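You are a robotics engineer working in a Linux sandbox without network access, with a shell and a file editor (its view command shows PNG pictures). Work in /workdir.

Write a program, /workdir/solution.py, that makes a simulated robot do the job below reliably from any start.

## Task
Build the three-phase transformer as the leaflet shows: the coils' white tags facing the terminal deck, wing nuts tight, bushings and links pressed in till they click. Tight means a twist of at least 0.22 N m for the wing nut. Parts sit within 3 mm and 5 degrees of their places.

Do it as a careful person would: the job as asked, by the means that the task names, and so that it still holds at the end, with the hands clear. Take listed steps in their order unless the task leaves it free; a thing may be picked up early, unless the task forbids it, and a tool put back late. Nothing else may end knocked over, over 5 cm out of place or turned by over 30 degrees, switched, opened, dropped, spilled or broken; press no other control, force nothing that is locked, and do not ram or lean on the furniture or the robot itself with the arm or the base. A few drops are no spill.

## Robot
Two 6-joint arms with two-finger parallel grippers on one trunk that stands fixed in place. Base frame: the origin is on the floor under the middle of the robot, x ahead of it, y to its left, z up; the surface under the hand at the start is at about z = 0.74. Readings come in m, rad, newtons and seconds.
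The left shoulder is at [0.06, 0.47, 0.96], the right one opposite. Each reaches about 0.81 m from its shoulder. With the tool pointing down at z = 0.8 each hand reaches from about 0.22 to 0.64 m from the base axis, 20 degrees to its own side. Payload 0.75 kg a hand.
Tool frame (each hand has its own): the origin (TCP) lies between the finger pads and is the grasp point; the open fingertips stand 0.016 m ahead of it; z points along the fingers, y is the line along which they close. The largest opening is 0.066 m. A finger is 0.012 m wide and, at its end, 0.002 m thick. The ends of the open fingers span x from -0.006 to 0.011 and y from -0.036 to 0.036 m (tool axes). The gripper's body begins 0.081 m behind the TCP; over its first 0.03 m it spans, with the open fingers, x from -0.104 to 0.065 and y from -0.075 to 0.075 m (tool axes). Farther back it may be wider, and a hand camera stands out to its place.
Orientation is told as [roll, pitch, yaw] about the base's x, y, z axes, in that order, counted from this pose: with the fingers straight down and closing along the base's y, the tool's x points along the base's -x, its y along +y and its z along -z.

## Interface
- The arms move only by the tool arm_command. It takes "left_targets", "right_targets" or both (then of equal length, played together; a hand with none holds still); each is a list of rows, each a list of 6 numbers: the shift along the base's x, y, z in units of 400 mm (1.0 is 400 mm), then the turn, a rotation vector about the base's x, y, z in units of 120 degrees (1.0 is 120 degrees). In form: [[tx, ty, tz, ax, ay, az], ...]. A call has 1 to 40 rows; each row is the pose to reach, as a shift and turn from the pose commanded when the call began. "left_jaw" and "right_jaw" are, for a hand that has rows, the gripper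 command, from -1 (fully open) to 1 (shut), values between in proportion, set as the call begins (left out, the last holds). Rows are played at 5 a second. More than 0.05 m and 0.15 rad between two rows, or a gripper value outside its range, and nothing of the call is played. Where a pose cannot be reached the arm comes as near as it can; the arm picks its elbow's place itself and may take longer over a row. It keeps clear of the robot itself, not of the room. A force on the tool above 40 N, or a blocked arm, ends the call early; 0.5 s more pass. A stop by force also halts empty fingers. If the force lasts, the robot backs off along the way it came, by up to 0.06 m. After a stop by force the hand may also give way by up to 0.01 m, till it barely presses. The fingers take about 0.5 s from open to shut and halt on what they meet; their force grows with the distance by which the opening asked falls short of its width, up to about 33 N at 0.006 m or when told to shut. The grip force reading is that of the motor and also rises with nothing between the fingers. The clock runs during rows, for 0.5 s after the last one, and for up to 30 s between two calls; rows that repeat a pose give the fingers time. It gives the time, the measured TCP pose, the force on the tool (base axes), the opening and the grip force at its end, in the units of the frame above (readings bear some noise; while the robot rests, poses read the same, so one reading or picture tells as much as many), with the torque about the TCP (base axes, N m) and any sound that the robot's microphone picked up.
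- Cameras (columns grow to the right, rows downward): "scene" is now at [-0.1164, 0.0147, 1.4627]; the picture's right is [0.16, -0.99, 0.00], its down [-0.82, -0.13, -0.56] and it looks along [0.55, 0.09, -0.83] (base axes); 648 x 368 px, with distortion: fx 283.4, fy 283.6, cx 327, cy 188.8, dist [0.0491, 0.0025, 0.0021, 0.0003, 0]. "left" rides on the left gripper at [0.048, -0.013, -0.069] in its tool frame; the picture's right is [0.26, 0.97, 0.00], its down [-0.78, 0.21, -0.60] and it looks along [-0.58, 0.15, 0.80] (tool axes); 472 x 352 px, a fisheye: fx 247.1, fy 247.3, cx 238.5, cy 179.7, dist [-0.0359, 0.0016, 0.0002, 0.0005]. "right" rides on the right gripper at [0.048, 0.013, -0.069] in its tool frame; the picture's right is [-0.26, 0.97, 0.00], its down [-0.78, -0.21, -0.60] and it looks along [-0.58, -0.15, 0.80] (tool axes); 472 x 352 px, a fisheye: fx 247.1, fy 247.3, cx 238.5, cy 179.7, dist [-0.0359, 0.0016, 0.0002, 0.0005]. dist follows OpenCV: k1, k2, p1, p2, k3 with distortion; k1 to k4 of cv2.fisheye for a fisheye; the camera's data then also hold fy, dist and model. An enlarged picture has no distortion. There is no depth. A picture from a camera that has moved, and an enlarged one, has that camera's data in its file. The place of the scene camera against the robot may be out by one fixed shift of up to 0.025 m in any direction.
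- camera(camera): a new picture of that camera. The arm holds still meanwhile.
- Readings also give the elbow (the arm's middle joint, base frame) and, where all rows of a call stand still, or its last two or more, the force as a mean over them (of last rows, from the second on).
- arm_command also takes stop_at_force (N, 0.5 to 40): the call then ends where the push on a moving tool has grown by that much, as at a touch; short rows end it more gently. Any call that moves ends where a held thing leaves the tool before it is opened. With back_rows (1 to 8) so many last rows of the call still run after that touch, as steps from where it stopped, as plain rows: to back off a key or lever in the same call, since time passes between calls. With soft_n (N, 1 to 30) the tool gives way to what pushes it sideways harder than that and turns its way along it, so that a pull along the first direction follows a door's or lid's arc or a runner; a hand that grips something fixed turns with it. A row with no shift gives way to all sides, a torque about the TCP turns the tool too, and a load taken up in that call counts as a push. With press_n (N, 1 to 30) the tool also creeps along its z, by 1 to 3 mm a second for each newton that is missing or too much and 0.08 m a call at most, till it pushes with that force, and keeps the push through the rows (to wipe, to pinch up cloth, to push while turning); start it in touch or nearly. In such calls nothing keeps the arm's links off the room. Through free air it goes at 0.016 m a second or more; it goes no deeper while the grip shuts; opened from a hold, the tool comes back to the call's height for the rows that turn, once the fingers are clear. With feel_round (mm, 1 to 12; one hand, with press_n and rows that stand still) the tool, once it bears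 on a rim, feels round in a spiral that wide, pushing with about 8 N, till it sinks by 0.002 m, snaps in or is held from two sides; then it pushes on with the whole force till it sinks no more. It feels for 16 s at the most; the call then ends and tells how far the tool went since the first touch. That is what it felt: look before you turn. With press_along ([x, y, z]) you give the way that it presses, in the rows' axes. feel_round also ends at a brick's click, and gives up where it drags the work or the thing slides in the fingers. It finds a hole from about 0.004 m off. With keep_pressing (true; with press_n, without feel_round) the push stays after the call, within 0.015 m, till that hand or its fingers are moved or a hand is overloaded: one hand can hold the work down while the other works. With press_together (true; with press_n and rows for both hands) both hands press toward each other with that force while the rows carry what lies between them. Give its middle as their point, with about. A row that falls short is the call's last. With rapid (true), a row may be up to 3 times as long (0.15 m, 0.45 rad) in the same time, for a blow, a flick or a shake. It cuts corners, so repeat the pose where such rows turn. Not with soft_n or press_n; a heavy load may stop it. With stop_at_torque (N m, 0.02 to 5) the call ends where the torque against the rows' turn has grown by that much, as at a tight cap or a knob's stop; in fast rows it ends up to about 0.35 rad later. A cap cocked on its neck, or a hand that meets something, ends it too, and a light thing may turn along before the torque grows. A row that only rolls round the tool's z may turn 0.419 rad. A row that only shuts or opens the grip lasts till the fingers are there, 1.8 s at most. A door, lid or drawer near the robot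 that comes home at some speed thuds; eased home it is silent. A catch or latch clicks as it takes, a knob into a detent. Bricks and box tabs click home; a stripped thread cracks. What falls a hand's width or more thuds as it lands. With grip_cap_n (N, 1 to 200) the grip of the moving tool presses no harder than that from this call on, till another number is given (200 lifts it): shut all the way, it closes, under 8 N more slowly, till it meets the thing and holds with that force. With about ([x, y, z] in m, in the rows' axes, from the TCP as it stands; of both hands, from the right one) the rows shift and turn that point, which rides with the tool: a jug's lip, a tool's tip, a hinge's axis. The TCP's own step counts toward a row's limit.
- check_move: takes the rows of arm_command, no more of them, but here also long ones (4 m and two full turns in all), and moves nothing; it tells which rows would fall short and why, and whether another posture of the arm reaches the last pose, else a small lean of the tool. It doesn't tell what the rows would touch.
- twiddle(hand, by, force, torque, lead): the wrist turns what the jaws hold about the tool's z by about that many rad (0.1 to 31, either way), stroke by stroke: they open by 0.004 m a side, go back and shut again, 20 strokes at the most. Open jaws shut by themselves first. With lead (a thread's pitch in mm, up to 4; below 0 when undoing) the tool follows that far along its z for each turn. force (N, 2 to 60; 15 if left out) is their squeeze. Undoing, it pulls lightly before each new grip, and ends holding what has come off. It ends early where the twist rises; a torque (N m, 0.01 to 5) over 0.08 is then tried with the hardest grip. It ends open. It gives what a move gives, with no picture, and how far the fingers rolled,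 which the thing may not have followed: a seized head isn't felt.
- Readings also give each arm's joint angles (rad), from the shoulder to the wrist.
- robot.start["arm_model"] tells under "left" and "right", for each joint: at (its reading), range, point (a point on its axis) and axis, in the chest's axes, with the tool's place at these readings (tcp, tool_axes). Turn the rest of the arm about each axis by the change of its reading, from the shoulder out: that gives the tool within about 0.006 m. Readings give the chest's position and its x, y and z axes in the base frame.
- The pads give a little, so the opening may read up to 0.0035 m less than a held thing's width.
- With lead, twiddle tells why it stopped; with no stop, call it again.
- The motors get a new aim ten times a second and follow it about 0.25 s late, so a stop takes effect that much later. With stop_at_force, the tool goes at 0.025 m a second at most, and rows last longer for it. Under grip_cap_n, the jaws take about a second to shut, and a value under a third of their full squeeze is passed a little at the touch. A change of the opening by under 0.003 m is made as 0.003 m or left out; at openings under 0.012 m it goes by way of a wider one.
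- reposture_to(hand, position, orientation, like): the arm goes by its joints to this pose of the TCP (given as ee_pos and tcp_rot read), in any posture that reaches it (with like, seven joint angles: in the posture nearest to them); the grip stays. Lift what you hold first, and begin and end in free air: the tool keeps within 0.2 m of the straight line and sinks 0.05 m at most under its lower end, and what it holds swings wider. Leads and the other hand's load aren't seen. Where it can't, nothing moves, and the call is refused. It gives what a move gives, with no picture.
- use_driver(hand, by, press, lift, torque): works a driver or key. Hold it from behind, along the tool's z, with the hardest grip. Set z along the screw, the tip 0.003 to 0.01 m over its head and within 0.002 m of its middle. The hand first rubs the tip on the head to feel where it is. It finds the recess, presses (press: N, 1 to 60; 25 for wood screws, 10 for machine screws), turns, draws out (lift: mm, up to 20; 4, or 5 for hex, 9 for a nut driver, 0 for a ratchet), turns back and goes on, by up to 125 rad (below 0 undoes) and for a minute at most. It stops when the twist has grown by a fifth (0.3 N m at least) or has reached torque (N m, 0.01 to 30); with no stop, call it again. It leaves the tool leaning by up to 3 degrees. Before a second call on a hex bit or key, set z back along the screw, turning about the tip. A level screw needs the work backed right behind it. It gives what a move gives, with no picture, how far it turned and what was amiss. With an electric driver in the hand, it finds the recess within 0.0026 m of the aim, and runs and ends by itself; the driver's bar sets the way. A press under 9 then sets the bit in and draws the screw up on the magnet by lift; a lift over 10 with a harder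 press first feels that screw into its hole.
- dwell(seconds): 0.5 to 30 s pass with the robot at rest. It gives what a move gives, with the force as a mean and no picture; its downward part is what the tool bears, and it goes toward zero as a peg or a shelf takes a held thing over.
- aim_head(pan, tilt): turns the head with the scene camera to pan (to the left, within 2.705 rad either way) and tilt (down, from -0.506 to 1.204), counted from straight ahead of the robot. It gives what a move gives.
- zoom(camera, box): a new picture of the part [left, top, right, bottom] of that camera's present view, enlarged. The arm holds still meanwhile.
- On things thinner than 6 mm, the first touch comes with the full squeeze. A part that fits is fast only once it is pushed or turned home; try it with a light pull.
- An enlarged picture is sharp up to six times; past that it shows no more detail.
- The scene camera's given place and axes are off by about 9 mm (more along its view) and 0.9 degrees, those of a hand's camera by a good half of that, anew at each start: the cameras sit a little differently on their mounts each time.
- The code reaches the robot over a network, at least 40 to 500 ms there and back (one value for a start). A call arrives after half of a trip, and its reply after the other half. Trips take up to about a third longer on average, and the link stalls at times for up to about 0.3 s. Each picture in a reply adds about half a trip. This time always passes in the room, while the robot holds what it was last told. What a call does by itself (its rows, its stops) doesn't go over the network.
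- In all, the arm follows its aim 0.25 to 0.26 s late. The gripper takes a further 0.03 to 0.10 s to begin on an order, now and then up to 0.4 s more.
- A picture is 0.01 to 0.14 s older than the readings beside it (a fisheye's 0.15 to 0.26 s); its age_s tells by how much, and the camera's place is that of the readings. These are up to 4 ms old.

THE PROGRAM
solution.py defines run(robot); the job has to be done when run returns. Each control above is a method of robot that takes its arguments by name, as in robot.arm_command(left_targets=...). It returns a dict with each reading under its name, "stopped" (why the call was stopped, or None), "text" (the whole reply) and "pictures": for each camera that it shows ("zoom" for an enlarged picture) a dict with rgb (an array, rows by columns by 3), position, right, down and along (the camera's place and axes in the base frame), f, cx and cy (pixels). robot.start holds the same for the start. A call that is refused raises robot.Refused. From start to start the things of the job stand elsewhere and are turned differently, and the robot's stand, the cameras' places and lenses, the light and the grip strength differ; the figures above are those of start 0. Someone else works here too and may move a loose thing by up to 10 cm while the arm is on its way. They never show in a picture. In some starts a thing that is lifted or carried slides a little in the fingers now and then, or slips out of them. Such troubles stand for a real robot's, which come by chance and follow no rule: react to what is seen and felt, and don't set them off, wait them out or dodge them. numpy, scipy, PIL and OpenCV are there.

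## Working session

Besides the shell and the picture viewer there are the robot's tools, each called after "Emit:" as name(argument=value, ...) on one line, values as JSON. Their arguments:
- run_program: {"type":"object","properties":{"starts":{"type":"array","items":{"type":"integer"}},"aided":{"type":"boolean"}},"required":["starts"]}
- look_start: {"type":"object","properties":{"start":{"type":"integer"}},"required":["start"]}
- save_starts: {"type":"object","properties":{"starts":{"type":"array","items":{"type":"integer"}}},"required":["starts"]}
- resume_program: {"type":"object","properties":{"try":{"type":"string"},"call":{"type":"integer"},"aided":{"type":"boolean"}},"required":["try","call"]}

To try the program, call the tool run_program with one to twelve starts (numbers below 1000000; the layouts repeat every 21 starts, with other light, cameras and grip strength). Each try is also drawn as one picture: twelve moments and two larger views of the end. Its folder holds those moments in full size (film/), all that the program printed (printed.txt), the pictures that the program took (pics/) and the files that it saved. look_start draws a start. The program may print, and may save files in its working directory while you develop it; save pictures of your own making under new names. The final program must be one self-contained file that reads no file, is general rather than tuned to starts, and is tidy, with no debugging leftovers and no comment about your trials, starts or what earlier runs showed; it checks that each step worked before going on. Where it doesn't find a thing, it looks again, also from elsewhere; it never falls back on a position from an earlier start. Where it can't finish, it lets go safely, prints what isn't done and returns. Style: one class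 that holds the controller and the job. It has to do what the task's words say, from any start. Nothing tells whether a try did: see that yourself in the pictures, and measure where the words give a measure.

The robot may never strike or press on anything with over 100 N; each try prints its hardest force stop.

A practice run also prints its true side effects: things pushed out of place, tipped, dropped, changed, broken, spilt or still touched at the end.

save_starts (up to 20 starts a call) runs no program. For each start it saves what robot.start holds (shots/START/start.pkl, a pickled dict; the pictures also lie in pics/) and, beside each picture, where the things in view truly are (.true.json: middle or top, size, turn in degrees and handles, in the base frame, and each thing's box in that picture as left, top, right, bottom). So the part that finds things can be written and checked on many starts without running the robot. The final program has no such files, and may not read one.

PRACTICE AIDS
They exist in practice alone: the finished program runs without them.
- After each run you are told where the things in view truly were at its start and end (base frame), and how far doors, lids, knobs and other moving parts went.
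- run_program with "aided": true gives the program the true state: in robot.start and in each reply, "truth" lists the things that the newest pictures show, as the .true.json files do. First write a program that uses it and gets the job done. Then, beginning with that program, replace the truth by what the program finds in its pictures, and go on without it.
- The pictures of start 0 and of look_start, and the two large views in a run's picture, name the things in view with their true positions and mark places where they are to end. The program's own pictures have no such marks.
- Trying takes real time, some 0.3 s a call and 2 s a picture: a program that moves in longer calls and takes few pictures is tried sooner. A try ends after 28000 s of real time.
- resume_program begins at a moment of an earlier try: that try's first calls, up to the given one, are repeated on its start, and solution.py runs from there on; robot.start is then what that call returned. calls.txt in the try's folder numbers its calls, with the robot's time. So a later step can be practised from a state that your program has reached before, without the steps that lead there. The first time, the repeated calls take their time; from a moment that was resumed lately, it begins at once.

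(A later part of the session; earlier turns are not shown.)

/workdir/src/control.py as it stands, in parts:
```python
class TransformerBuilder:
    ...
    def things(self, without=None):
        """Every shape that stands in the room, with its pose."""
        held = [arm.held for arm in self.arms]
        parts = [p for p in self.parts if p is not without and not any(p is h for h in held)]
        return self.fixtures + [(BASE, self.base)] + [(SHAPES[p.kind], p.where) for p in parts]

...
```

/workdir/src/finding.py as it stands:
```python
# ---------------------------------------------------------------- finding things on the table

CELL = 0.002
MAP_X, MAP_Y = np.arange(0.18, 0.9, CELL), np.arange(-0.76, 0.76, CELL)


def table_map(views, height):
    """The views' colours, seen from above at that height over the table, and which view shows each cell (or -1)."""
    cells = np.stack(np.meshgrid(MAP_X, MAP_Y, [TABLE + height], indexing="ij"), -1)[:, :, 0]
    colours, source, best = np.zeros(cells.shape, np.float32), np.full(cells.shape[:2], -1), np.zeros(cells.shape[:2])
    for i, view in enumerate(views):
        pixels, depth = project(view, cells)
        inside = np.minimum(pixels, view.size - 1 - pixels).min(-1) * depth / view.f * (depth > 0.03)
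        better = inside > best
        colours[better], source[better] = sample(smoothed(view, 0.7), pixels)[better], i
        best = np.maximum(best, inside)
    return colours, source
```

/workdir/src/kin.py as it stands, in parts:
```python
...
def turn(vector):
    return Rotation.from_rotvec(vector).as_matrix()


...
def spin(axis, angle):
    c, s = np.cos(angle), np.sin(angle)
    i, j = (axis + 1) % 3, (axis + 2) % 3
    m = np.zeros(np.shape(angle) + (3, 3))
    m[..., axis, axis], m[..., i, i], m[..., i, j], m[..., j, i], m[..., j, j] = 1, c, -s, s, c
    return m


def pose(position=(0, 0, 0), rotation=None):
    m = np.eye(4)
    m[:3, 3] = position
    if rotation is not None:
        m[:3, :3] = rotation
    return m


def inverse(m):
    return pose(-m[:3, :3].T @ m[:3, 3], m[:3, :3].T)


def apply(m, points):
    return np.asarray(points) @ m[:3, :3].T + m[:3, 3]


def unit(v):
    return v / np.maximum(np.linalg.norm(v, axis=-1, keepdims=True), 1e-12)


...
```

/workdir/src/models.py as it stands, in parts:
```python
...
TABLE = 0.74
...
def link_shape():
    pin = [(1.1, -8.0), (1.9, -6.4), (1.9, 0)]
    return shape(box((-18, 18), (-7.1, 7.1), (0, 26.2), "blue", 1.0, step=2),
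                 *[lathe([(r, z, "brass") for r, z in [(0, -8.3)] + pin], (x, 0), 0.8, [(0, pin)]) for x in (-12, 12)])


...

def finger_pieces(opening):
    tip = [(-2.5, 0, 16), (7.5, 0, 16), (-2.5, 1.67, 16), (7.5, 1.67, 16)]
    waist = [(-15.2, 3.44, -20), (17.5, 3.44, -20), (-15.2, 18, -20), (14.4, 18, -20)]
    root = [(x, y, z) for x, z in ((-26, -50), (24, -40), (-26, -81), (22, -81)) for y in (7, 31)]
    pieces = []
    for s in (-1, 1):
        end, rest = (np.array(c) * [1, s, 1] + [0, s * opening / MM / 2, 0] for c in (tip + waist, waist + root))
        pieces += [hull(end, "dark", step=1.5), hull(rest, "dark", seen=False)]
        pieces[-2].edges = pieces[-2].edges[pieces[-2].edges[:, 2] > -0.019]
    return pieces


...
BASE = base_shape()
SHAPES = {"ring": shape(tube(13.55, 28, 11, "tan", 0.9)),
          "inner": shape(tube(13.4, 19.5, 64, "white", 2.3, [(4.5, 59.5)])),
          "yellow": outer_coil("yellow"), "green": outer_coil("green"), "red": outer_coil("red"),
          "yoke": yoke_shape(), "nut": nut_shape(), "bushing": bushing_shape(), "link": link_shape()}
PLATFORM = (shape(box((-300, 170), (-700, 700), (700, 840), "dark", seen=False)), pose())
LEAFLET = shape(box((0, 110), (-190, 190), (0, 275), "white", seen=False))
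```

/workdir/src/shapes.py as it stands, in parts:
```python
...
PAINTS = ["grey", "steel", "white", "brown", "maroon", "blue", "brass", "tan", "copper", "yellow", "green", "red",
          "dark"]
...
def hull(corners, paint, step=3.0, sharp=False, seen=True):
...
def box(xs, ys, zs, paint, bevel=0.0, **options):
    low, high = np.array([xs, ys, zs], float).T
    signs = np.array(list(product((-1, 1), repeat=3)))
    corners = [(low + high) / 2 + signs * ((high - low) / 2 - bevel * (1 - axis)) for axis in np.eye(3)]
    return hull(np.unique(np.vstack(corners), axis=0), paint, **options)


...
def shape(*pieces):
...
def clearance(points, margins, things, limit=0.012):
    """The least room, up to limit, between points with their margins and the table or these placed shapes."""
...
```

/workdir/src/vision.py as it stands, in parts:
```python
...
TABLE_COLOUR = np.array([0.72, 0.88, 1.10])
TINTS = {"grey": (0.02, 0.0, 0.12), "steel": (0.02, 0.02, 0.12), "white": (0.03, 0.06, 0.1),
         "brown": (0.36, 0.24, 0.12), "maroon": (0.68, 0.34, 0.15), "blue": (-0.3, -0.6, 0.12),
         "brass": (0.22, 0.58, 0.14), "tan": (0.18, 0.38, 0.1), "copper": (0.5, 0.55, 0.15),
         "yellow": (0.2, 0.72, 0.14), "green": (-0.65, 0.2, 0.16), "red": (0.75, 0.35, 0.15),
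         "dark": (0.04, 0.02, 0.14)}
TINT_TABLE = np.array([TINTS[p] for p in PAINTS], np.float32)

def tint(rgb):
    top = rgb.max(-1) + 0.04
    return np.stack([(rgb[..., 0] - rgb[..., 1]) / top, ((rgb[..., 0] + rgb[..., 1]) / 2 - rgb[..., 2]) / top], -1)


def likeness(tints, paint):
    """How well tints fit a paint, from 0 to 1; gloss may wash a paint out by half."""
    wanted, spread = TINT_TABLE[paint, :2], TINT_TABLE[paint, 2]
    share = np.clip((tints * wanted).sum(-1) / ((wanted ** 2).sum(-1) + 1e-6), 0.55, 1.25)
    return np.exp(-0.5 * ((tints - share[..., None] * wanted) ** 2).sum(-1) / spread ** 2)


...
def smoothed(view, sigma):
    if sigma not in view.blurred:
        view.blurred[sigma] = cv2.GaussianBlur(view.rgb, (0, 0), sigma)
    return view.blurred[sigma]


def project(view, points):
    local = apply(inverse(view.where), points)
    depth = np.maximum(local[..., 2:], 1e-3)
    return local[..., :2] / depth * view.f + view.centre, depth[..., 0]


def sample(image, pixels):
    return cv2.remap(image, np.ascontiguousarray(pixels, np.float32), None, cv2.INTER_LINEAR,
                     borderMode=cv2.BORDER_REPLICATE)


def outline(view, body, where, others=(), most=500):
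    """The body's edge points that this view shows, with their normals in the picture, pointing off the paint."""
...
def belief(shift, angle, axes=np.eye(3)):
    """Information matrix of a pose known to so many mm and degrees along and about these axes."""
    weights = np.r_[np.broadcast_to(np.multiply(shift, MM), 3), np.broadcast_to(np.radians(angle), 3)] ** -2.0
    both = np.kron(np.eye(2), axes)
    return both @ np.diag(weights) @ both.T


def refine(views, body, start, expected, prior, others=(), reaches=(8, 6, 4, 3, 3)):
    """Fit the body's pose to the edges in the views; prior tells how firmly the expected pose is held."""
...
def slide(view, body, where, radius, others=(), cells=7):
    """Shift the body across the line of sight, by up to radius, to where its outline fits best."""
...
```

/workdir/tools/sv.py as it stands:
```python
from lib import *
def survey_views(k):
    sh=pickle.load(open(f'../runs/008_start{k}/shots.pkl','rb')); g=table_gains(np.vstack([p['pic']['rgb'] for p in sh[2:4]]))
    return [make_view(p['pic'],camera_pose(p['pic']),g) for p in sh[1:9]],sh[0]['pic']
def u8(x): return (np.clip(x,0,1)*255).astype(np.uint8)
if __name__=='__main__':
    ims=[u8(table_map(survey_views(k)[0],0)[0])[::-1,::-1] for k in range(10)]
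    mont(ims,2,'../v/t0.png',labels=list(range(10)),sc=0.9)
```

View /workdir/v/t0.png

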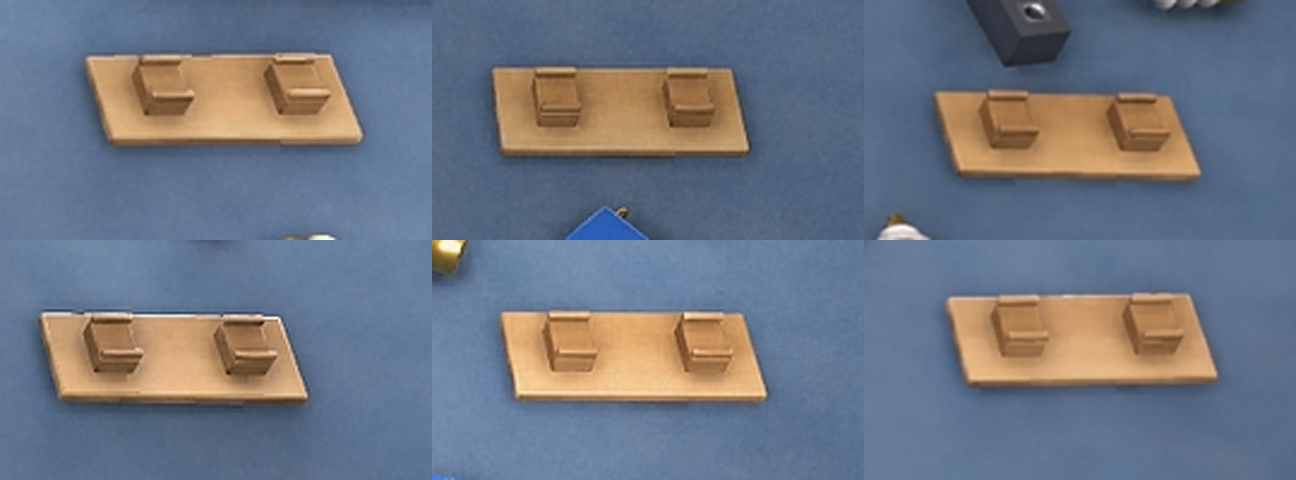

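```bash
cd /workdir && python - <<'E'
p='/workdir/src/models.py'; t=open(p).read()
t=t.replace('''def finger_pieces(''','''def rest_shape():
    return shape(box((-52, 52), (-23, 23), (0, 4.5), "tan"),
                 *[box((x - 9, x + 9), (-14, 14), (4.5, 22), "tan", step=6) for x in (-27, 27)])


def finger_pieces(''')
t=t.replace('''"link": link_shape()}''','''"link": link_shape(),
          "rest": rest_shape()}''')
t=t.replace('''LEAFLET = shape(box((0, 110), (-190, 190), (0, 275), "white", seen=False))''','''LEAFLET = shape(hull([(x, y, z) for x, z in ((125, 0), (255, 280), (320, 280), (320, 0)) for y in (-220, 220)], "white",
                     seen=False))''')
open(p,'w').write(t)
E
cat > src/consts.py <<'E'

ROW_UNITS = np.array([0.4] * 3 + [np.radians(120)] * 3)
WEIGHTS = {}
HALF_TURN = [pose(), pose(rotation=spin(2, np.pi))]
ROUND = [pose(rotation=spin(2, angle)) for angle in np.arange(24) * np.pi / 12]


def kind_of(count, paint, ups, copies):
    """How many the kit holds, the paint to seek, the ways it can lie (its own direction that is up), its symmetry."""
    return SimpleNamespace(count=count, paint=PAINTS.index(paint), ups=ups, copies=np.array(copies))


KIT = {"ring": kind_of(3, "tan", [Z], ROUND), "inner": kind_of(3, "copper", [Z, Y], ROUND),
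       **{paint: kind_of(1, paint, [Z, -Z, Y, -Y, X, -X], [pose()]) for paint in ("yellow", "green", "red")},
       "yoke": kind_of(1, "grey", [Z, Y], HALF_TURN), "nut": kind_of(2, "brass", [Y, Z], HALF_TURN),
       "bushing": kind_of(3, "white", [Y, Z], ROUND), "link": kind_of(2, "blue", [Y, X, -Z], HALF_TURN),
       "rest": kind_of(1, "tan", [Z], HALF_TURN)}
E
cat >> src/finding.py <<'E'


def resting(kind, up, place, yaw):
    """The pose of a part that lies on the table with its direction up on top and its middle over the place."""
    body = SHAPES[kind]
    rotation = spin(2, yaw) @ (spin(0, np.arccos(up[2])) if abs(up[2]) > 0.99 else
                               turn(unit(np.cross(up, Z)) * np.arccos(up[2])))
    return pose((*(place[:2] - (rotation @ body.middle)[:2]), TABLE - (body.corners @ up).min()), rotation)


def middle_of(part):
    return apply(part.where, SHAPES[part.kind].middle)


def blots(views, kind):
    """Places where the views show much of the kind's paint, each with the view that shows it best."""
    body = SHAPES[kind]
    colours, source = table_map(views, np.ptp(body.corners @ KIT[kind].ups[0]) * 0.6)
    alike = likeness(tint(colours), KIT[kind].paint) * (source >= 0)
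    spread = np.sort(np.ptp(body.corners, axis=0))[1] / CELL
    near, wide = (cv2.GaussianBlur(alike, (0, 0), share * spread) for share in (0.35, 1.2))
    strength = near - 0.7 * wide
    peaks = (strength >= cv2.dilate(strength, np.ones((15, 15)))) & (strength > 0.06) & (source >= 0)
    rows, columns = np.nonzero(peaks)
    order = np.argsort(-strength[rows, columns])[:KIT[kind].count + 14]
    return [(np.array([MAP_X[rows[i]], MAP_Y[columns[i]]]), views[source[rows[i], columns[i]]]) for i in order]


def match(view, kind, place, ups, others, radius):
    """The best fit to the view of a part of this kind that lies within radius of the place."""
    body, eye, tries = SHAPES[kind], view.where[:3, 3], []
    for up in ups:
        copies = len(KIT[kind].copies) if abs(up[2]) > 0.99 else 1
        for yaw in np.arange(0, 2 * np.pi / copies - 0.01, np.pi / 12 if body.reach < 0.055 else np.pi / 24):
            where = resting(kind, up, place, yaw)
            slid, strength = slide(view, body, where, radius, others)
            ray, middle = apply(slid, body.middle) - eye, apply(where, body.middle)
            tries.append((strength, pose(eye + ray * (middle - eye)[2] / ray[2] - middle) @ where))
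    prior = belief((15, 15, 3), (2, 2, 20))
    fits = [refine([view], body, where, where, prior, others, (7, 5, 4, 3, 3))
            for _, where in sorted(tries, key=lambda entry: -entry[0])[:4]]
    return max(fits, key=lambda fit: fit.score)
E
cd tools && cat > fd1.py <<'E'
from sv import *
B=[(.578,-.068),(.582,-.191),(.564,.123),(.616,-.101),(.652,-.03),(.56,-.047),(.574,.039),(.576,-.067),(.593,.009),(.568,.022)]
NAMES={'end ring':'ring','inner coil':'inner','yellow outer coil':'yellow','green outer coil':'green','red outer coil':'red','top yoke':'yoke','plug-in bushing':'bushing','wing nut':'nut','star link':'link'}
def truth(k):
    d=json.load(open(f'../shots/{k}/pics/000_scene.true.json')); d=d if isinstance(d,list) else d['things']
    return [(NAMES[t['name']],np.array(t['centre']),t['yaw']) for t in d if t['name'] in NAMES]
def fixed_views(k):
    vs,_=survey_views(k); b=pose((*B[k],TABLE))
    r=refine(vs,BASE,b,b,belief(20,0.9),(),(8,6,4,3,3,3)); fix=b@inverse(r.where)
    for v in vs: v.where=fix@v.where
    return vs,b,r
if __name__=='__main__':
    col={}
    for k in range(10):
        vs,b,r=fixed_views(k); T=truth(k); out=[]; E=[]
        for kind,c,yaw in T:
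            v=max(vs,key=lambda v:np.minimum(project(v,c)[0],v.size-project(v,c)[0]).min())
            f=match(v,kind,c,KIT[kind].ups[:1],[(BASE,b,0.001)],0.025); E.append(apply(f.where,SHAPES[kind].middle)-c)
            out.append(f'{kind[:2]}{f.score:.2f}')
            s=outline(v,SHAPES[kind],f.where,[(BASE,b,0.001)])
            if f.score>0.5:
                px=sample(smoothed(v,0.7),(s.pixels-2*s.normals)[None])[0]
                for p in set(s.paint): col.setdefault((kind,PAINTS[p]),[]).append(px[s.paint==p])
        E=np.array(E)*1000; print(k,f'{r.score:.2f}',' '.join(out),np.median(E,0).round(),np.abs(E-np.median(E,0)).max(0).round())
    for key in sorted(col):
        px=np.vstack(col[key]); t=tint(px); print(key,len(px),np.percentile(t,[15,50,85],axis=0).T.round(2).ravel(),np.percentile(px.max(1),[15,50,85]).round(2),TINTS[key[1]])
E
time python fd1.py | cut -c1-200
```

```text
0 0.87 ri0.80 in0.74 ye0.70 ri0.79 in0.73 gr0.73 ri0.71 in0.74 re0.81 yo0.64 bu0.71 bu0.66 bu0.72 nu0.81 li0.63 nu0.69 [ 8. 12. -1.] [2. 3. 2.]
1 0.82 ri0.64 in0.80 ye0.75 ri0.67 in0.81 gr0.69 ri0.63 in0.73 re0.83 yo0.57 bu0.83 bu0.75 bu0.73 nu0.78 li0.40 nu0.86 [ 12. -10.  -1.] [3. 2. 3.]
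2 0.83 ri0.84 in0.80 ye0.84 ri0.77 in0.78 gr0.69 ri0.76 in0.79 re0.70 yo0.51 bu0.71 bu0.75 bu0.80 nu0.86 li0.58 nu0.89 [-6.  4. -1.] [19.  2.  3.]
3 0.83 ri0.69 in0.77 ye0.90 ri0.86 in0.79 gr0.73 ri0.74 in0.81 re0.81 yo0.49 bu0.74 bu0.79 bu0.76 nu0.82 li0.28 nu0.76 [-4. 29. -1.] [ 8. 10.  4.]
4 0.86 ri0.62 in0.78 ye0.89 ri0.64 in0.81 gr0.65 ri0.72 in0.82 re0.83 yo0.58 bu0.72 bu0.82 bu0.78 nu0.88 li0.34 nu0.84 [31.  0. -1.] [3. 6. 3.]
5 0.81 ri0.82 in0.72 ye0.78 ri0.90 in0.82 gr0.78 ri0.87 in0.80 re0.80 yo0.57 bu0.80 bu0.77 bu0.73 nu0.84 li0.58 nu0.74 [-10. -17.  -1.] [2. 2. 2.]
6 0.87 ri0.71 in0.76 ye0.90 ri0.64 in0.84 gr0.65 ri0.46 in0.79 re0.80 yo0.63 bu0.75 bu0.75 bu0.87 nu0.81 li0.57 nu0.88 [ 4. 19. -1.] [5. 2. 4.]
7 0.88 ri0.69 in0.78 ye0.88 ri0.79 in0.66 gr0.74 ri0.78 in0.77 re0.79 yo0.62 bu0.75 bu0.78 bu0.76 nu0.71 li0.44 nu0.84 [ 6. 13. -2.] [3. 2. 3.]
8 0.86 ri0.75 in0.80 ye0.79 ri0.66 in0.79 gr0.73 ri0.72 in0.77 re0.82 yo0.52 bu0.78 bu0.72 bu0.79 nu0.84 li0.38 nu0.85 [ 23. -10.  -1.] [16.  2.  3.]
9 0.85 ri0.57 in0.80 ye0.91 ri0.65 in0.84 gr0.66 ri0.67 in0.83 re0.78 yo0.57 bu0.73 bu0.77 bu0.82 nu0.75 li0.59 nu0.89 [-2.  3. -1.] [2. 2. 3.]
('bushing', 'brass') 2995 [0.01 0.09 0.17 0.13 0.31 0.41] [0.28 0.49 0.81] (0.22, 0.58, 0.14)
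('bushing', 'white') 4355 [-0.01  0.02  0.04 -0.05 -0.01  0.02] [0.49 0.76 0.95] (0.03, 0.06, 0.1)
('green', 'copper') 565 [-0.35  0.37  0.46  0.06  0.48  0.51] [0.3  0.42 0.58] (0.5, 0.55, 0.15)
('green', 'green') 1283 [-0.57 -0.48 -0.13  0.01  0.09  0.23] [0.29 0.5  0.69] (-0.65, 0.2, 0.16)
('green', 'white') 490 [-0.21 -0.03  0.01 -0.08 -0.04  0.  ] [0.5  0.67 0.94] (0.03, 0.06, 0.1)
('inner', 'copper') 1972 [0.26 0.4  0.46 0.28 0.39 0.45] [0.26 0.35 0.67] (0.5, 0.55, 0.15)
('inner', 'white') 2607 [-0.01  0.04  0.17 -0.02  0.07  0.18] [0.37 0.89 0.97] (0.03, 0.06, 0.1)
('link', 'blue') 368 [-0.26 -0.23 -0.14 -0.58 -0.53 -0.37] [0.51 0.69 0.86] (-0.3, -0.6, 0.12)
('link', 'brass') 197 [-0.02  0.06  0.12 -0.02  0.19  0.28] [0.44 0.69 0.83] (0.22, 0.58, 0.14)
('nut', 'brass') 2156 [0.09 0.17 0.21 0.34 0.41 0.46] [0.31 0.48 0.69] (0.22, 0.58, 0.14)
('red', 'copper') 544 [0.48 0.52 0.59 0.22 0.45 0.49] [0.3  0.42 0.63] (0.5, 0.55, 0.15)
('red', 'red') 1188 [0.5  0.61 0.69 0.19 0.29 0.33] [0.39 0.65 0.86] (0.75, 0.35, 0.15)
('red', 'white') 405 [-0.01  0.03  0.1  -0.06 -0.02  0.03] [0.62 0.83 0.98] (0.03, 0.06, 0.1)
('ring', 'tan') 2723 [0.09 0.15 0.18 0.26 0.29 0.32] [0.36 0.76 0.92] (0.18, 0.38, 0.1)
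('yellow', 'copper') 545 [0.18 0.44 0.48 0.42 0.54 0.59] [0.34 0.47 0.74] (0.5, 0.55, 0.15)
('yellow', 'white') 555 [-0.01  0.02  0.06 -0.05 -0.01  0.09] [0.6  0.74 0.97] (0.03, 0.06, 0.1)
('yellow', 'yellow') 1236 [0.03 0.2  0.28 0.37 0.51 0.62] [0.53 0.77 0.96] (0.2, 0.72, 0.14)
('yoke', 'grey') 1757 [-0.09 -0.06 -0.   -0.22 -0.19 -0.08] [0.26 0.33 0.47] (0.02, 0.0, 0.12)
('yoke', 'white') 468 [ 0.    0.01  0.03 -0.06 -0.04 -0.02] [0.45 0.56 0.75] (0.03, 0.06, 0.1)
real	0m29.860s
user	0m29.864s
sys	0m0.168s
```

```bash
cd /workdir/tools && cat > fd2.py <<'E'
from fd1 import *
col={}; fits={}
for k in range(10):
    vs,b,r=fixed_views(k); T=truth(k)
    def best(c): return max(vs,key=lambda v:np.minimum(project(v,c)[0],v.size-project(v,c)[0]).min())
    def add(key,v,pts): col.setdefault(key,[]).append(sample(smoothed(v,0.7),project(v,pts)[0][None])[0])
    g=np.array([(x,y,TABLE) for x in np.arange(.25,.65,.02) for y in np.arange(-.5,.4,.03)])
    for p in g: add('table',best(p),p[None])
    for kind,c,yaw in T:
        v=best(c); f=match(v,kind,c,KIT[kind].ups[:1],[(BASE,b,0.001)],0.025); W=f.where; m=apply(W,SHAPES[kind].middle); e=unit((v.where[:3,3]-m)*[1,1,0])
        if f.score<0.4: continue
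        fan=np.array([spin(2,a)@e for a in np.linspace(-.8,.8,7)]); o=W[:3,3]
        if kind=='ring': add('ring',v,o+np.array([spin(2,a)@e for a in np.linspace(0,6,12)])*.021+Z*.011); add('ring side',v,o+fan*.028+Z*.005)
        if kind=='inner': add('inner',v,o+fan*.0195+Z*.03); add('inner top',v,o+fan*.017+Z*.064)
        if kind in('yellow','green','red'): add(kind,v,o+fan*.029+Z*.028); add(kind+' top',v,o+fan*.025+Z*.056); add('band',v,o+fan*.029+Z*.047)
        if kind=='yoke': add('yoke',v,apply(W,[(x,0,.021) for x in np.linspace(-.05,.05,7)])); add('yoke side',v,apply(W,[(x,.012*np.sign(W[:3,1]@e),.01) for x in np.linspace(-.05,.05,7)]))
        if kind=='link': add('link',v,apply(W,[(x,.007,.013) for x in np.linspace(-.01,.01,5)]))
        if kind=='nut': add('nut',v,apply(W,[(x,.002,.014) for x in (-.013,.013)]+[(0,.008,.006)]))
        if kind=='bushing': add('bushing',v,apply(W,[(0,.005,z) for z in (.02,.026,.032)])); add('foot',v,apply(W,[(0,.009,.007)]))
    for key,pts in dict(limb=[(-.012,y,.07) for y in(-.068,0,.068)],maroon=[(-.0214,y,.025) for y in(-.05,0,.05)],brown=[(-.07,y,.02) for y in(-.034,.034)],sock=[(-.104,y,.0295) for y in(-.046,-.022,.022,.046)]).items(): add(key,best(b[:3,3]),apply(b,pts))
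for key in sorted(col):
    px=np.vstack(col[key]); t=tint(px); print(f'{key:10s}',len(px),np.percentile(t,[10,50,90],axis=0).T.round(2).ravel(),np.percentile(px.max(1),[10,50,90]).round(2))
E
time python fd2.py | cut -c1-200
```

```text
band       210 [0.34 0.48 0.53 0.29 0.5  0.53] [0.33 0.45 0.66]
brown      20 [0.34 0.37 0.39 0.28 0.3  0.31] [0.41 0.46 0.55]
bushing    90 [-0.02  0.02  0.05 -0.05  0.    0.03] [0.75 0.93 1.02]
foot       30 [0.17 0.2  0.24 0.46 0.51 0.54] [0.53 0.69 0.78]
green      70 [-0.7  -0.67 -0.61  0.03  0.04  0.06] [0.29 0.38 0.56]
green top  70 [-0.66 -0.59 -0.43  0.06  0.09  0.11] [0.54 0.66 0.81]
inner      210 [0.45 0.48 0.51 0.47 0.5  0.52] [0.27 0.39 0.55]
inner top  210 [-0.04  0.01  0.04 -0.04  0.03  0.09] [0.84 0.94 0.99]
limb       30 [-0.    0.01  0.03 -0.13 -0.1  -0.08] [0.27 0.32 0.35]
link       30 [-0.28 -0.26 -0.18 -0.58 -0.57 -0.47] [0.71 0.87 0.92]
maroon     30 [0.62 0.63 0.65 0.29 0.31 0.32] [0.3  0.36 0.43]
nut        60 [0.17 0.22 0.24 0.44 0.51 0.53] [0.43 0.59 0.74]
red        70 [0.09 0.72 0.75 0.01 0.3  0.32] [0.37 0.53 0.74]
red top    70 [0.07 0.7  0.72 0.01 0.32 0.34] [0.68 0.84 0.96]
ring       360 [0.04 0.15 0.18 0.22 0.33 0.35] [0.76 0.88 0.97]
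ring side  210 [0.15 0.16 0.18 0.27 0.3  0.32] [0.3  0.43 0.63]
sock       40 [-0.28 -0.26 -0.23 -0.59 -0.57 -0.56] [0.7  0.84 0.97]
table      6200 [-0.15 -0.14  0.17 -0.27 -0.26  0.23] [0.41 0.57 0.71]
yellow     70 [0.2  0.24 0.25 0.51 0.71 0.76] [0.57 0.71 0.9 ]
yellow top 70 [-0.    0.11  0.19  0.29  0.49  0.64] [0.87 0.95 0.99]
yoke       70 [-0.01  0.01  0.02 -0.09 -0.07 -0.06] [0.31 0.44 0.53]
yoke side  70 [-0.09 -0.07 -0.04 -0.22 -0.2  -0.17] [0.25 0.3  0.37]
real	0m30.321s
user	0m30.356s
sys	0m0.136s
```

```bash
cd /workdir && python - <<'E'
p='/workdir/src/shapes.py'; t=open(p).read()
t=t.replace('''          "dark"]''','''          "dark", "table"]''')
open(p,'w').write(t)
p='/workdir/src/vision.py'; t=open(p).read()
a=t.index('TINTS = {'); b=t.index('TINT_TABLE')
t=t[:a]+'''# For each paint: its tint, how far that scatters, and the share of it that gloss may leave.
TINTS = {"grey": (-0.01, -0.09, 0.1, 0.3), "steel": (0.0, -0.04, 0.12, 0.3), "white": (0.02, 0.02, 0.1, 0.0),
         "brown": (0.37, 0.3, 0.12, 0.55), "maroon": (0.63, 0.31, 0.15, 0.55), "blue": (-0.26, -0.57, 0.09, 0.8),
         "brass": (0.21, 0.5, 0.12, 0.55), "tan": (0.15, 0.33, 0.09, 0.6), "copper": (0.48, 0.5, 0.12, 0.55),
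         "yellow": (0.2, 0.66, 0.12, 0.55), "green": (-0.64, 0.06, 0.14, 0.55), "red": (0.71, 0.31, 0.13, 0.55),
         "dark": (0.04, 0.02, 0.14, 0.55), "table": (-0.13, -0.25, 0.05, 0.75)}
'''+t[b:]
t=t.replace('''from 0 to 1; gloss may wash a paint out by half."""''','''from 0 to 1."""''')
t=t.replace('''+ 1e-6), 0.55, 1.25)''','''+ 1e-6), TINT_TABLE[paint, 3], 1.25)''')
open(p,'w').write(t)
p='/workdir/src/finding.py'; t=open(p).read()
a=t.index('def blots'); b=t.index('def match')
t=t[:a]+'''def bare_table(colours, source):
    return likeness(tint(colours), PAINTS.index("table")) * (source >= 0)


def blots(views, kind):
    """Places on the table where the views show much of the kind's paint, each with the view that shows it best."""
    body, paint = SHAPES[kind], KIT[kind].paint
    colours, source = table_map(views, np.ptp(body.corners @ KIT[kind].ups[0]) * 0.6)
    alike, bare, light = likeness(tint(colours), paint) * (source >= 0), bare_table(colours, source), colours.max(-1)
    around = cv2.blur(bare, (61, 61))
    shade = light / (cv2.blur(bare * light, (61, 61)) / (around + 1e-4) + 1e-4)
    alike *= {"white": np.clip((shade - 0.8) * 3, 0, 1), "grey": np.clip((1.05 - shade) * 5, 0, 1)}.get(PAINTS[paint], 1)
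    spread = np.sort(np.ptp(body.corners, axis=0))[1] / CELL
    near, wide = (cv2.GaussianBlur(alike, (0, 0), share * spread) for share in (0.35, 1.2))
    strength = near - 0.7 * wide
    peaks = (strength >= cv2.dilate(strength, np.ones((15, 15)))) & (strength > 0.05) & (source >= 0) & (around > 0.12)
    rows, columns = np.nonzero(peaks)
    return [(np.array([MAP_X[rows[i]], MAP_Y[columns[i]]]), views[source[rows[i], columns[i]]])
            for i in np.argsort(-strength[rows, columns])]


'''+t[b:]
t+='''

def overlap(kind, where, things):
    """How deep a part at this pose would lie within these things."""
    points = apply(where, SHAPES[kind].corners * 0.9 + SHAPES[kind].middle * 0.1)
    return -clearance(points, np.zeros(len(points)), things, 0.001)
'''
open(p,'w').write(t)
E
cd tools && cat > fd3.py <<'E'
from fd1 import *
for k in map(int,sys.argv[1:]):
    vs,b,r=fixed_views(k); T=truth(k); t0=time.time(); others=[(BASE,b,0.001),(LEAFLET,b,0),(*PLATFORM,0)]
    sh=np.median([apply(match(max(vs,key=lambda v:np.minimum(project(v,c)[0],v.size-project(v,c)[0]).min()),kind,c,KIT[kind].ups[:1],others,0.025).where,SHAPES[kind].middle)-c for kind,c,_ in T[:5]],0)
    for kind in KIT:
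        out=[]; bl=blots(vs,kind); n=0
        for place,v in bl:
            w=resting(kind,KIT[kind].ups[0],place,0)
            if clearance(np.array([[*place,TABLE+.008]]),np.zeros(1),[o[:2] for o in others])<-0.006: continue
            n+=1
            if n>KIT[kind].count+7: break
            f=match(v,kind,place,KIT[kind].ups[:1],others,max(0.012,0.5*SHAPES[kind].reach)); m=apply(f.where,SHAPES[kind].middle)
            near=[t[0] for t in T if np.linalg.norm((t[1]+sh-m)[:2])<(0.006 if t[0]==kind else 0.03)]
            out.append(f"{'*' if kind in near else near[0][:2] if near else '?'}{f.score*100:.0f}")
        print(k,f'{kind:8s}',len(bl),' '.join(out))
    print('t',round(time.time()-t0))
E
(python fd3.py 0 1 2 > /tmp/a.txt &  python fd3.py 4 6 8 > /tmp/b.txt; wait); cat /tmp/a.txt /tmp/b.txt | cut -c1-120
```

```text
0 ring     15 ?28 *74 *81 *76 ?21 ?9 nu23 in16 nu17 bu19
0 inner    21 *78 *78 *77 ?18 ?30 ?16 ?14 ri18 ri20 ye17
0 yellow   13 *82 ?19 ri26 ri25 ri20 ?11 ?10 nu10
0 green    11 *76 ?13 ?18 ?36 ?22 ?35 ?12 ?13
0 red      8 ?29 ?29 *78 ?23 ?13 in24 in23 in27
0 yoke     121 ?20 ?39 ?34 ?50 ?30 ?31 ?39 ?59
0 nut      38 *81 ri38 ri45 *71 ri46 ri43 ri38 ?47 ri45
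0 bushing  49 ?0 ?27 ?21 ?20 ?0 ?28 ?38 ?14 *71 *71
0 link     22 *75 ?79 ?0 ?0 ?5 ?3 ?5 ?3 ?5
0 rest     16 ?53 ri22 ?27 ri15 gr18 ?16 ?17 ?13
t 20
1 ring     16 ?24 *68 *66 *63 ?36 nu23 in20 ?35 nu18 bu18
1 inner    18 *75 *80 ?18 ?14 *79 ?14 ?15 ye16 re16 gr5
1 yellow   12 *74 ?23 ?15 ri16 ri18 ?11 ?16 nu13
1 green    9 *75 ?26 ?27 ?10 ?10 ?18 ?11 ?16
1 red      8 *82 ?29 ?31 ?19 ?15 in23 in27 in29
1 yoke     104 ?55 ?33 ?50 ?62 ?43 ?37 ?45 ?60
1 nut      34 *86 bu47 ?42 ?47 ?51 *79 ri34 ye40 bu43
1 bushing  45 ?35 *85 *75 ?26 ?21 ?28 ?19 *74 ?0 ?14
1 link     56 ?53 *69 ?0 ?0 ?9 ?7 ?8 ?5 ?10
1 rest     15 ?58 ?18 ?17 ri19 nu19 ?15 in12 ?12
t 20
2 ring     16 ?29 *77 *77 *83 ?44 ?18 ?17 bu17 nu14 ?36
2 inner    22 *77 *76 ?34 *78 ?13 ?19 ?15 ri21 ri19 ri22
2 yellow   15 *83 *83 ?19 ri27 ri24 ?23 ?31 bu18
2 green    10 *69 ?21 ?25 ?20 ?28 ?12 ?22 ?26
2 red      7 *72 ?32 ?32 ?33 ?13 in27 in28
2 yoke     111 ?33 ?69 ?26 ?32 ?44 ?45 ?19 ?59
2 nut      45 *86 bu48 ri47 ri44 bu43 ri41 ri45 ri39 ri44
2 bushing  36 ?22 ?0 *74 *80 ?70 ?24 ?26 ?18 ?0 ?27
2 link     16 *70 ?68 ?0 ?0 ?8 ?10 ?8 ?3 ?8
2 rest     20 ?67 ?22 ri23 ri32 ?23 ?19 ?18 ?12
t 18
4 ring     12 ?28 *70 *64 *63 ?19 ?21 nu16 bu14 nu20 ?18
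4 inner    19 *78 *82 ?12 ?15 *78 ?20 ?24 ri18 ye22 gr16
4 yellow   11 *88 ?15 ri23 ri22 ri18 ?16 ?9 ?12
4 green    8 *69 ?38 ?20 ?13 ?9 ?8 ?14 ?25
4 red      7 *81 ?33 ?33 ?21 ?11 in27 in27
4 yoke     97 ?83 ?69 ?65 ?46 *81 ?20 ?51 ?35
4 nut      32 *88 bu49 ri39 ri38 bu45 ?45 ri39 *84 ri41
4 bushing  44 ?22 *78 *81 ?30 ?22 ?31 *73 ?32 ?23 ?22
4 link     38 *78 ?62 ?0 ?9 ?10 ?8 ?2 ?2 ?9
4 rest     18 ?58 ri20 ri15 ri20 in19 ?16 ?10 ?17
t 20
6 ring     17 ?29 *72 *63 *55 ?19 ?16 bu17 nu20 nu15 bu18
6 inner    19 *77 *83 *76 ?15 ?16 ?27 ?20 ri22 ri16 ri18
6 yellow   12 *89 ?18 ri27 ri24 ri25 bu18 ?9 nu11
6 green    10 *63 *81 ?15 ?17 ?11 ?28 ?14 ?13
6 red      8 *78 ?32 ?31 ?26 in30 ?16 in27 in29
6 yoke     109 ?22 ?64 ?20 ?25 ?39 *86 ?38 ?14
6 nut      40 bu47 ri43 ri43 ri45 ri39 *80 ri41 ?46 bu42
6 bushing  40 *79 *87 ?33 ?0 ?0 *76 ?33 ?22 ?27 ?28
6 link     35 ?78 *75 ?0 ?0 ?18 ?5 ?8 ?5 ?12
6 rest     19 ?61 ri27 ri18 ri29 in16 ?20 ?23 ?16
t 19
8 ring     17 ?25 *69 *73 *70 in19 ?18 in18 nu20 bu12 bu16
8 inner    21 *76 *76 *78 ?15 ?15 ?18 ?22 ri19 ri19 ri18
8 yellow   15 *77 ri21 ri24 ?18 ri23 nu7 bu16 nu13
8 green    9 *73 *73 ?17 ?10 ?9 ?21 ?12 ?21
8 red      7 *80 ?31 ?31 ?23 ?12 in26 in27
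8 yoke     101 *80 ?32 li21 ?14 ?33 ?33 ?38 *78
8 nut      43 *84 ri35 ri32 ri39 ri37 bu40 ri38 ri40 *85
8 bushing  50 *78 *79 ?29 *72 ?22 ?32 ?52 ?28 ?12 ?14
8 link     33 ?67 ?0 ?0 *88 ?8 ?7 ?12 ?9 ?2
8 rest     20 ri25 ?19 ?60 ri18 in17 ?19 in18 ?20
t 19
```

```bash
cd /workdir && cat > src/finding.py <<'E'
# ---------------------------------------------------------------- finding things on the table

CELL = 0.002
MAP_X, MAP_Y = np.arange(0.16, 0.9, CELL), np.arange(-0.76, 0.76, CELL)


def resting(kind, up, place, yaw):
    """The pose of a part that lies on the table with its direction up on top and its middle over the place."""
    body = SHAPES[kind]
    tipped = spin(0, np.arccos(up[2])) if abs(up[2]) > 0.99 else turn(unit(np.cross(up, Z)) * np.arccos(up[2]))
    rotation = spin(2, yaw) @ tipped
    return pose((*(place[:2] - (rotation @ body.middle)[:2]), TABLE - (body.corners @ up).min()), rotation)


def middle_of(part):
    return apply(part.where, SHAPES[part.kind].middle)


def covered(view, others):
    """A mask of what these things cover in the view."""
    mask = np.zeros(view.rgb.shape[:2], np.float32)
    for body, where, _ in others:
        for solid in body.solids:
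            pixels, depth = project(view, apply(where, solid))
            if depth.min() > 0.01:
                cv2.fillConvexPoly(mask, cv2.convexHull(pixels.round().astype(np.int32)), 1.0)
    return cv2.dilate(mask, np.ones((5, 5)))


def table_map(views, height, others):
    """The views' colours, seen from above at that height over the table, and which view shows each cell (or -1)."""
    cells = np.stack(np.meshgrid(MAP_X, MAP_Y, [TABLE + height], indexing="ij"), -1)[:, :, 0]
    colours, source, best = np.zeros(cells.shape, np.float32), np.full(cells.shape[:2], -1), np.zeros(cells.shape[:2])
    for i, view in enumerate(views):
        pixels, depth = project(view, cells)
        inside = np.minimum(pixels, view.size - 1 - pixels).min(-1) * depth / view.f * (depth > 0.03)
        better = (inside > best) & (sample(covered(view, others), pixels) == 0)
        colours[better], source[better] = sample(smoothed(view, 0.7), pixels)[better], i
        best[better] = inside[better]
    return colours, source


def bare_table(colours, source):
    return likeness(tint(colours), PAINTS.index("table")) * (source >= 0)


def table_top(views):
    """A mask of the map's cells that belong to the table."""
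    bare = cv2.blur(bare_table(*table_map(views, 0.0, ())), (5, 5)) > 0.4
    _, labels = cv2.connectedComponents(cv2.erode(bare.astype(np.uint8), np.ones((5, 5))))
    middle = np.bincount(labels[(labels > 0) & (np.abs(MAP_Y) < 0.4)], minlength=2)
    cells = np.argwhere(np.isin(labels, np.nonzero(middle > 0.1 * middle.max())[0]))
    return cv2.fillConvexPoly(np.zeros(bare.shape, np.uint8), cv2.convexHull(cells[:, ::-1].astype(np.int32)), 1)


def blots(views, kind, top, others):
    """Places on the table's top where the views show much of the kind's paint, each with the view that shows it."""
    body, paint = SHAPES[kind], KIT[kind].paint
    colours, source = table_map(views, np.ptp(body.corners @ KIT[kind].ups[0]) * 0.6, others)
    alike, bare, light = likeness(tint(colours), paint) * (source >= 0) * top, bare_table(colours, source), colours.max(-1)
    shade = light / (cv2.blur(bare * light, (61, 61)) / (cv2.blur(bare, (61, 61)) + 1e-4) + 1e-4)
    alike *= {"white": np.clip((shade - 0.8) * 3, 0, 1), "grey": np.clip((1.1 - shade) * 5, 0, 1)}.get(PAINTS[paint], 1)
    spread = np.sort(np.ptp(body.corners, axis=0))[1] / CELL
    near, wide = (cv2.GaussianBlur(alike, (0, 0), share * spread) for share in (0.35, 1.2))
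    strength = near - 0.7 * wide
    rows, columns = np.nonzero((strength >= cv2.dilate(strength, np.ones((15, 15)))) & (strength > 0.04))
    source = cv2.dilate(source.astype(np.int16), np.ones((21, 21))) * (source < 0) + source * (source >= 0)
    return [(np.array([MAP_X[rows[i]], MAP_Y[columns[i]]]), views[source[rows[i], columns[i]]])
            for i in np.argsort(-strength[rows, columns])]


def match(view, kind, place, ups, others, radius):
    """The best fit to the view of a part of this kind that lies within radius of the place."""
    body, eye, tries = SHAPES[kind], view.where[:3, 3], []
    for up in ups:
        copies = len(KIT[kind].copies) if abs(up[2]) > 0.99 else 1
        for yaw in np.arange(0, 2 * np.pi / copies - 0.01, np.pi / 12 if body.reach < 0.055 else np.pi / 24):
            where = resting(kind, up, place, yaw)
            slid, strength = slide(view, body, where, radius, others)
            ray, middle = apply(slid, body.middle) - eye, apply(where, body.middle)
            tries.append((strength, pose(eye + ray * (middle - eye)[2] / ray[2] - middle) @ where))
    fits = []
    for _, where in sorted(tries, key=lambda entry: -entry[0])[:4]:
        fit = refine([view], body, where, where, belief((15, 15, 3), (2, 2, 20)), others, (7, 5, 4, 3, 3))
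        whole = len(outline(view, body, fit.where).index)
        fit.kind, fit.merit = kind, fit.support / (0.7 * fit.count + 0.3 * whole + 5)
        fits.append(fit)
    return max(fits, key=lambda fit: fit.merit)


def overlap(kind, where, things):
    """How deep a part at this pose would lie within these things."""
    points = apply(where, SHAPES[kind].corners * 0.9 + SHAPES[kind].middle * 0.1)
    return -clearance(points, np.zeros(len(points)), [thing[:2] for thing in things], 0.001)


def seek(views, kind, count, top, others, ups):
    """Up to count parts of this kind that the views show beside the other things."""
    fits, radius = [], max(0.012, 0.5 * SHAPES[kind].reach)
    for place, view in blots(views, kind, top, others)[:count + 5]:
        fits.append(match(view, kind, place, ups, others, radius))
        if fits[-1].merit > 0.3 and radius > 0.02:
            fits.append(match(view, kind, middle_of(fits[-1]), ups, others, 0.012))
    found = []
    for fit in sorted(fits, key=lambda fit: -fit.merit):
        taken = list(others) + [(SHAPES[kind], part.where) for part in found]
        apart = all(np.linalg.norm(middle_of(fit) - middle_of(part)) > 0.015 for part in found)
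        if fit.merit > 0.42 and len(found) < count and apart and overlap(kind, fit.where, taken) < 0.004:
            found.append(fit)
    return found
E
python - <<'E'
p='/workdir/src/consts.py'; t=open(p).read()
a=t.index('KIT = {')
t=t[:a]+'''KIT = {**{paint: kind_of(1, paint, [Z, -Z, Y, -Y, X, -X], [pose()]) for paint in ("yellow", "green", "red")},
       "inner": kind_of(3, "copper", [Z, Y], ROUND), "ring": kind_of(3, "tan", [Z], ROUND),
       "rest": kind_of(1, "tan", [Z], HALF_TURN), "link": kind_of(2, "blue", [Y, X, -Z], HALF_TURN),
       "bushing": kind_of(3, "white", [Y, Z], ROUND), "nut": kind_of(2, "brass", [Y, Z], HALF_TURN),
       "yoke": kind_of(1, "grey", [Z, Y], HALF_TURN)}
'''
open(p,'w').write(t)
E
cd tools && sed -i 's/table_map(survey_views(k)\[0\],0)/table_map(survey_views(k)[0],0,())/' sv.py && cat > fd4.py <<'E'
from fd1 import *
for k in map(int,sys.argv[1:]):
    vs,b,r=fixed_views(k); T=truth(k); t0=time.time(); others=[(BASE,b,0.001),(LEAFLET,b,0),(*PLATFORM,0)]; top=table_top(vs); P=[]
    for kind in KIT:
        f=seek(vs,kind,KIT[kind].count,top,others,KIT[kind].ups[:1]); P+=f; others+=[(SHAPES[kind],p.where,0.001) for p in f]
    near=lambda p:min([t for t in T if t[0]==p.kind] or [(0,np.zeros(3),0)],key=lambda t:np.linalg.norm(t[1]-middle_of(p)))
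    sh=np.median([middle_of(p)-near(p)[1] for p in P],0); out=[]
    for p in P:
        e=np.linalg.norm((middle_of(p)-near(p)[1]-sh)[:2])*1000; y=np.degrees(np.arctan2(p.where[1,0],p.where[0,0]))
        dy=(y-near(p)[2]+180)%360-180
        out.append(f"{p.kind[:2]}{p.merit*100:.0f}"+('' if e<5 else f'!{e:.0f}' if e<60 else '?')+(f'({dy:.0f})' if p.kind not in('ring','inner','rest') and e<60 else ''))
    print(k,len(P),' '.join(out),f't{time.time()-t0:.0f}')
    pickle.dump((b,P,top),open(f'../v/found{k}.pkl','wb'))
E
(python fd4.py 0 1 2 3 4 > /tmp/a.txt 2>&1 &  python fd4.py 5 6 7 8 9 > /tmp/b.txt 2>&1; wait); cat /tmp/a.txt /tmp/b.txt | cut -c1-220
```

```text
0 18 ye80(-89) gr74(-91) re59(-91) in77 in76 in76 ri77 ri73 ri70 re52? li76? li72(-1) bu73(-90) bu70(-1) bu70(-90) nu78(0) nu68(8) yo84(0) t20
1 18 ye73(-89) gr73(-89) re80(-88) in78 in78 in73 ri63 ri62 ri59 re55? li66(-2) li49? bu83(-88) bu74(-89) bu73(-90) nu82(1) nu75(0) yo79(180) t18
2 18 ye81(-88) gr68(-90) re70(-67) in76 in75 in73 ri78 ri73 ri72 re65? li67(1) li65? bu78(-89) bu73(-90) bu68(-90) nu85(0) nu82(0) yo83(-180) t20
3 18 ye87(-90) gr70(-87) re78(-89) in76 in74 in71 ri82 ri68 ri64 re52? li66(-2) li55? bu77(-90) bu75(-91) bu72(-90) nu78(1) nu73(0) yo83(-0) t19
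4 18 ye86(-88) gr68(-90) re79(-91) in79 in77 in76 ri67 ri62 ri60 re56? li75(2) li56? bu80(-90) bu76(-90) bu71(-90) nu85(-1) nu80(1) yo79(1) t18
5 18 ye75(-91) gr77(-88) re76(-90) in78 in75 in74 ri86 ri83 ri78 re47? li72? li58(-1) bu79(-90) bu75(-89) bu72(-90) nu82(-0) nu70(1) yo77(0) t21
6 18 ye87(-91) gr80(-90) re77(-90) in80 in75 in73 ri69 ri60 ri48 re59? li75? li71(-4) bu85(-90) bu77(-89) bu74(-90) nu83(-0) nu77(-0) yo80(-0) t20
7 18 ye84(-90) gr73(-92) re76(-89) in77 in76 in74 ri76 ri74 ri67 re54? li67(-3) li64? bu78(-90) bu74(-91) bu72(-91) nu80(3) nu67(0) yo89(0) t20
8 17 ye75(-70) gr73(-90) re79(-89) in75 in74 in74 ri68 ri67 ri64 re58? li64? bu78(-90) bu76(-90) bu70(-90) nu82(0) nu81(1) yo78(0) t20
9 18 ye88(-90) gr63(-90) re75(-88) in79 in76 in75 ri66 ri61 ri55 re59? li70(-0) li52? bu80(-91) bu75(-90) bu71(-90) nu88(-0) nu71(-0) yo76(-0) t20
```

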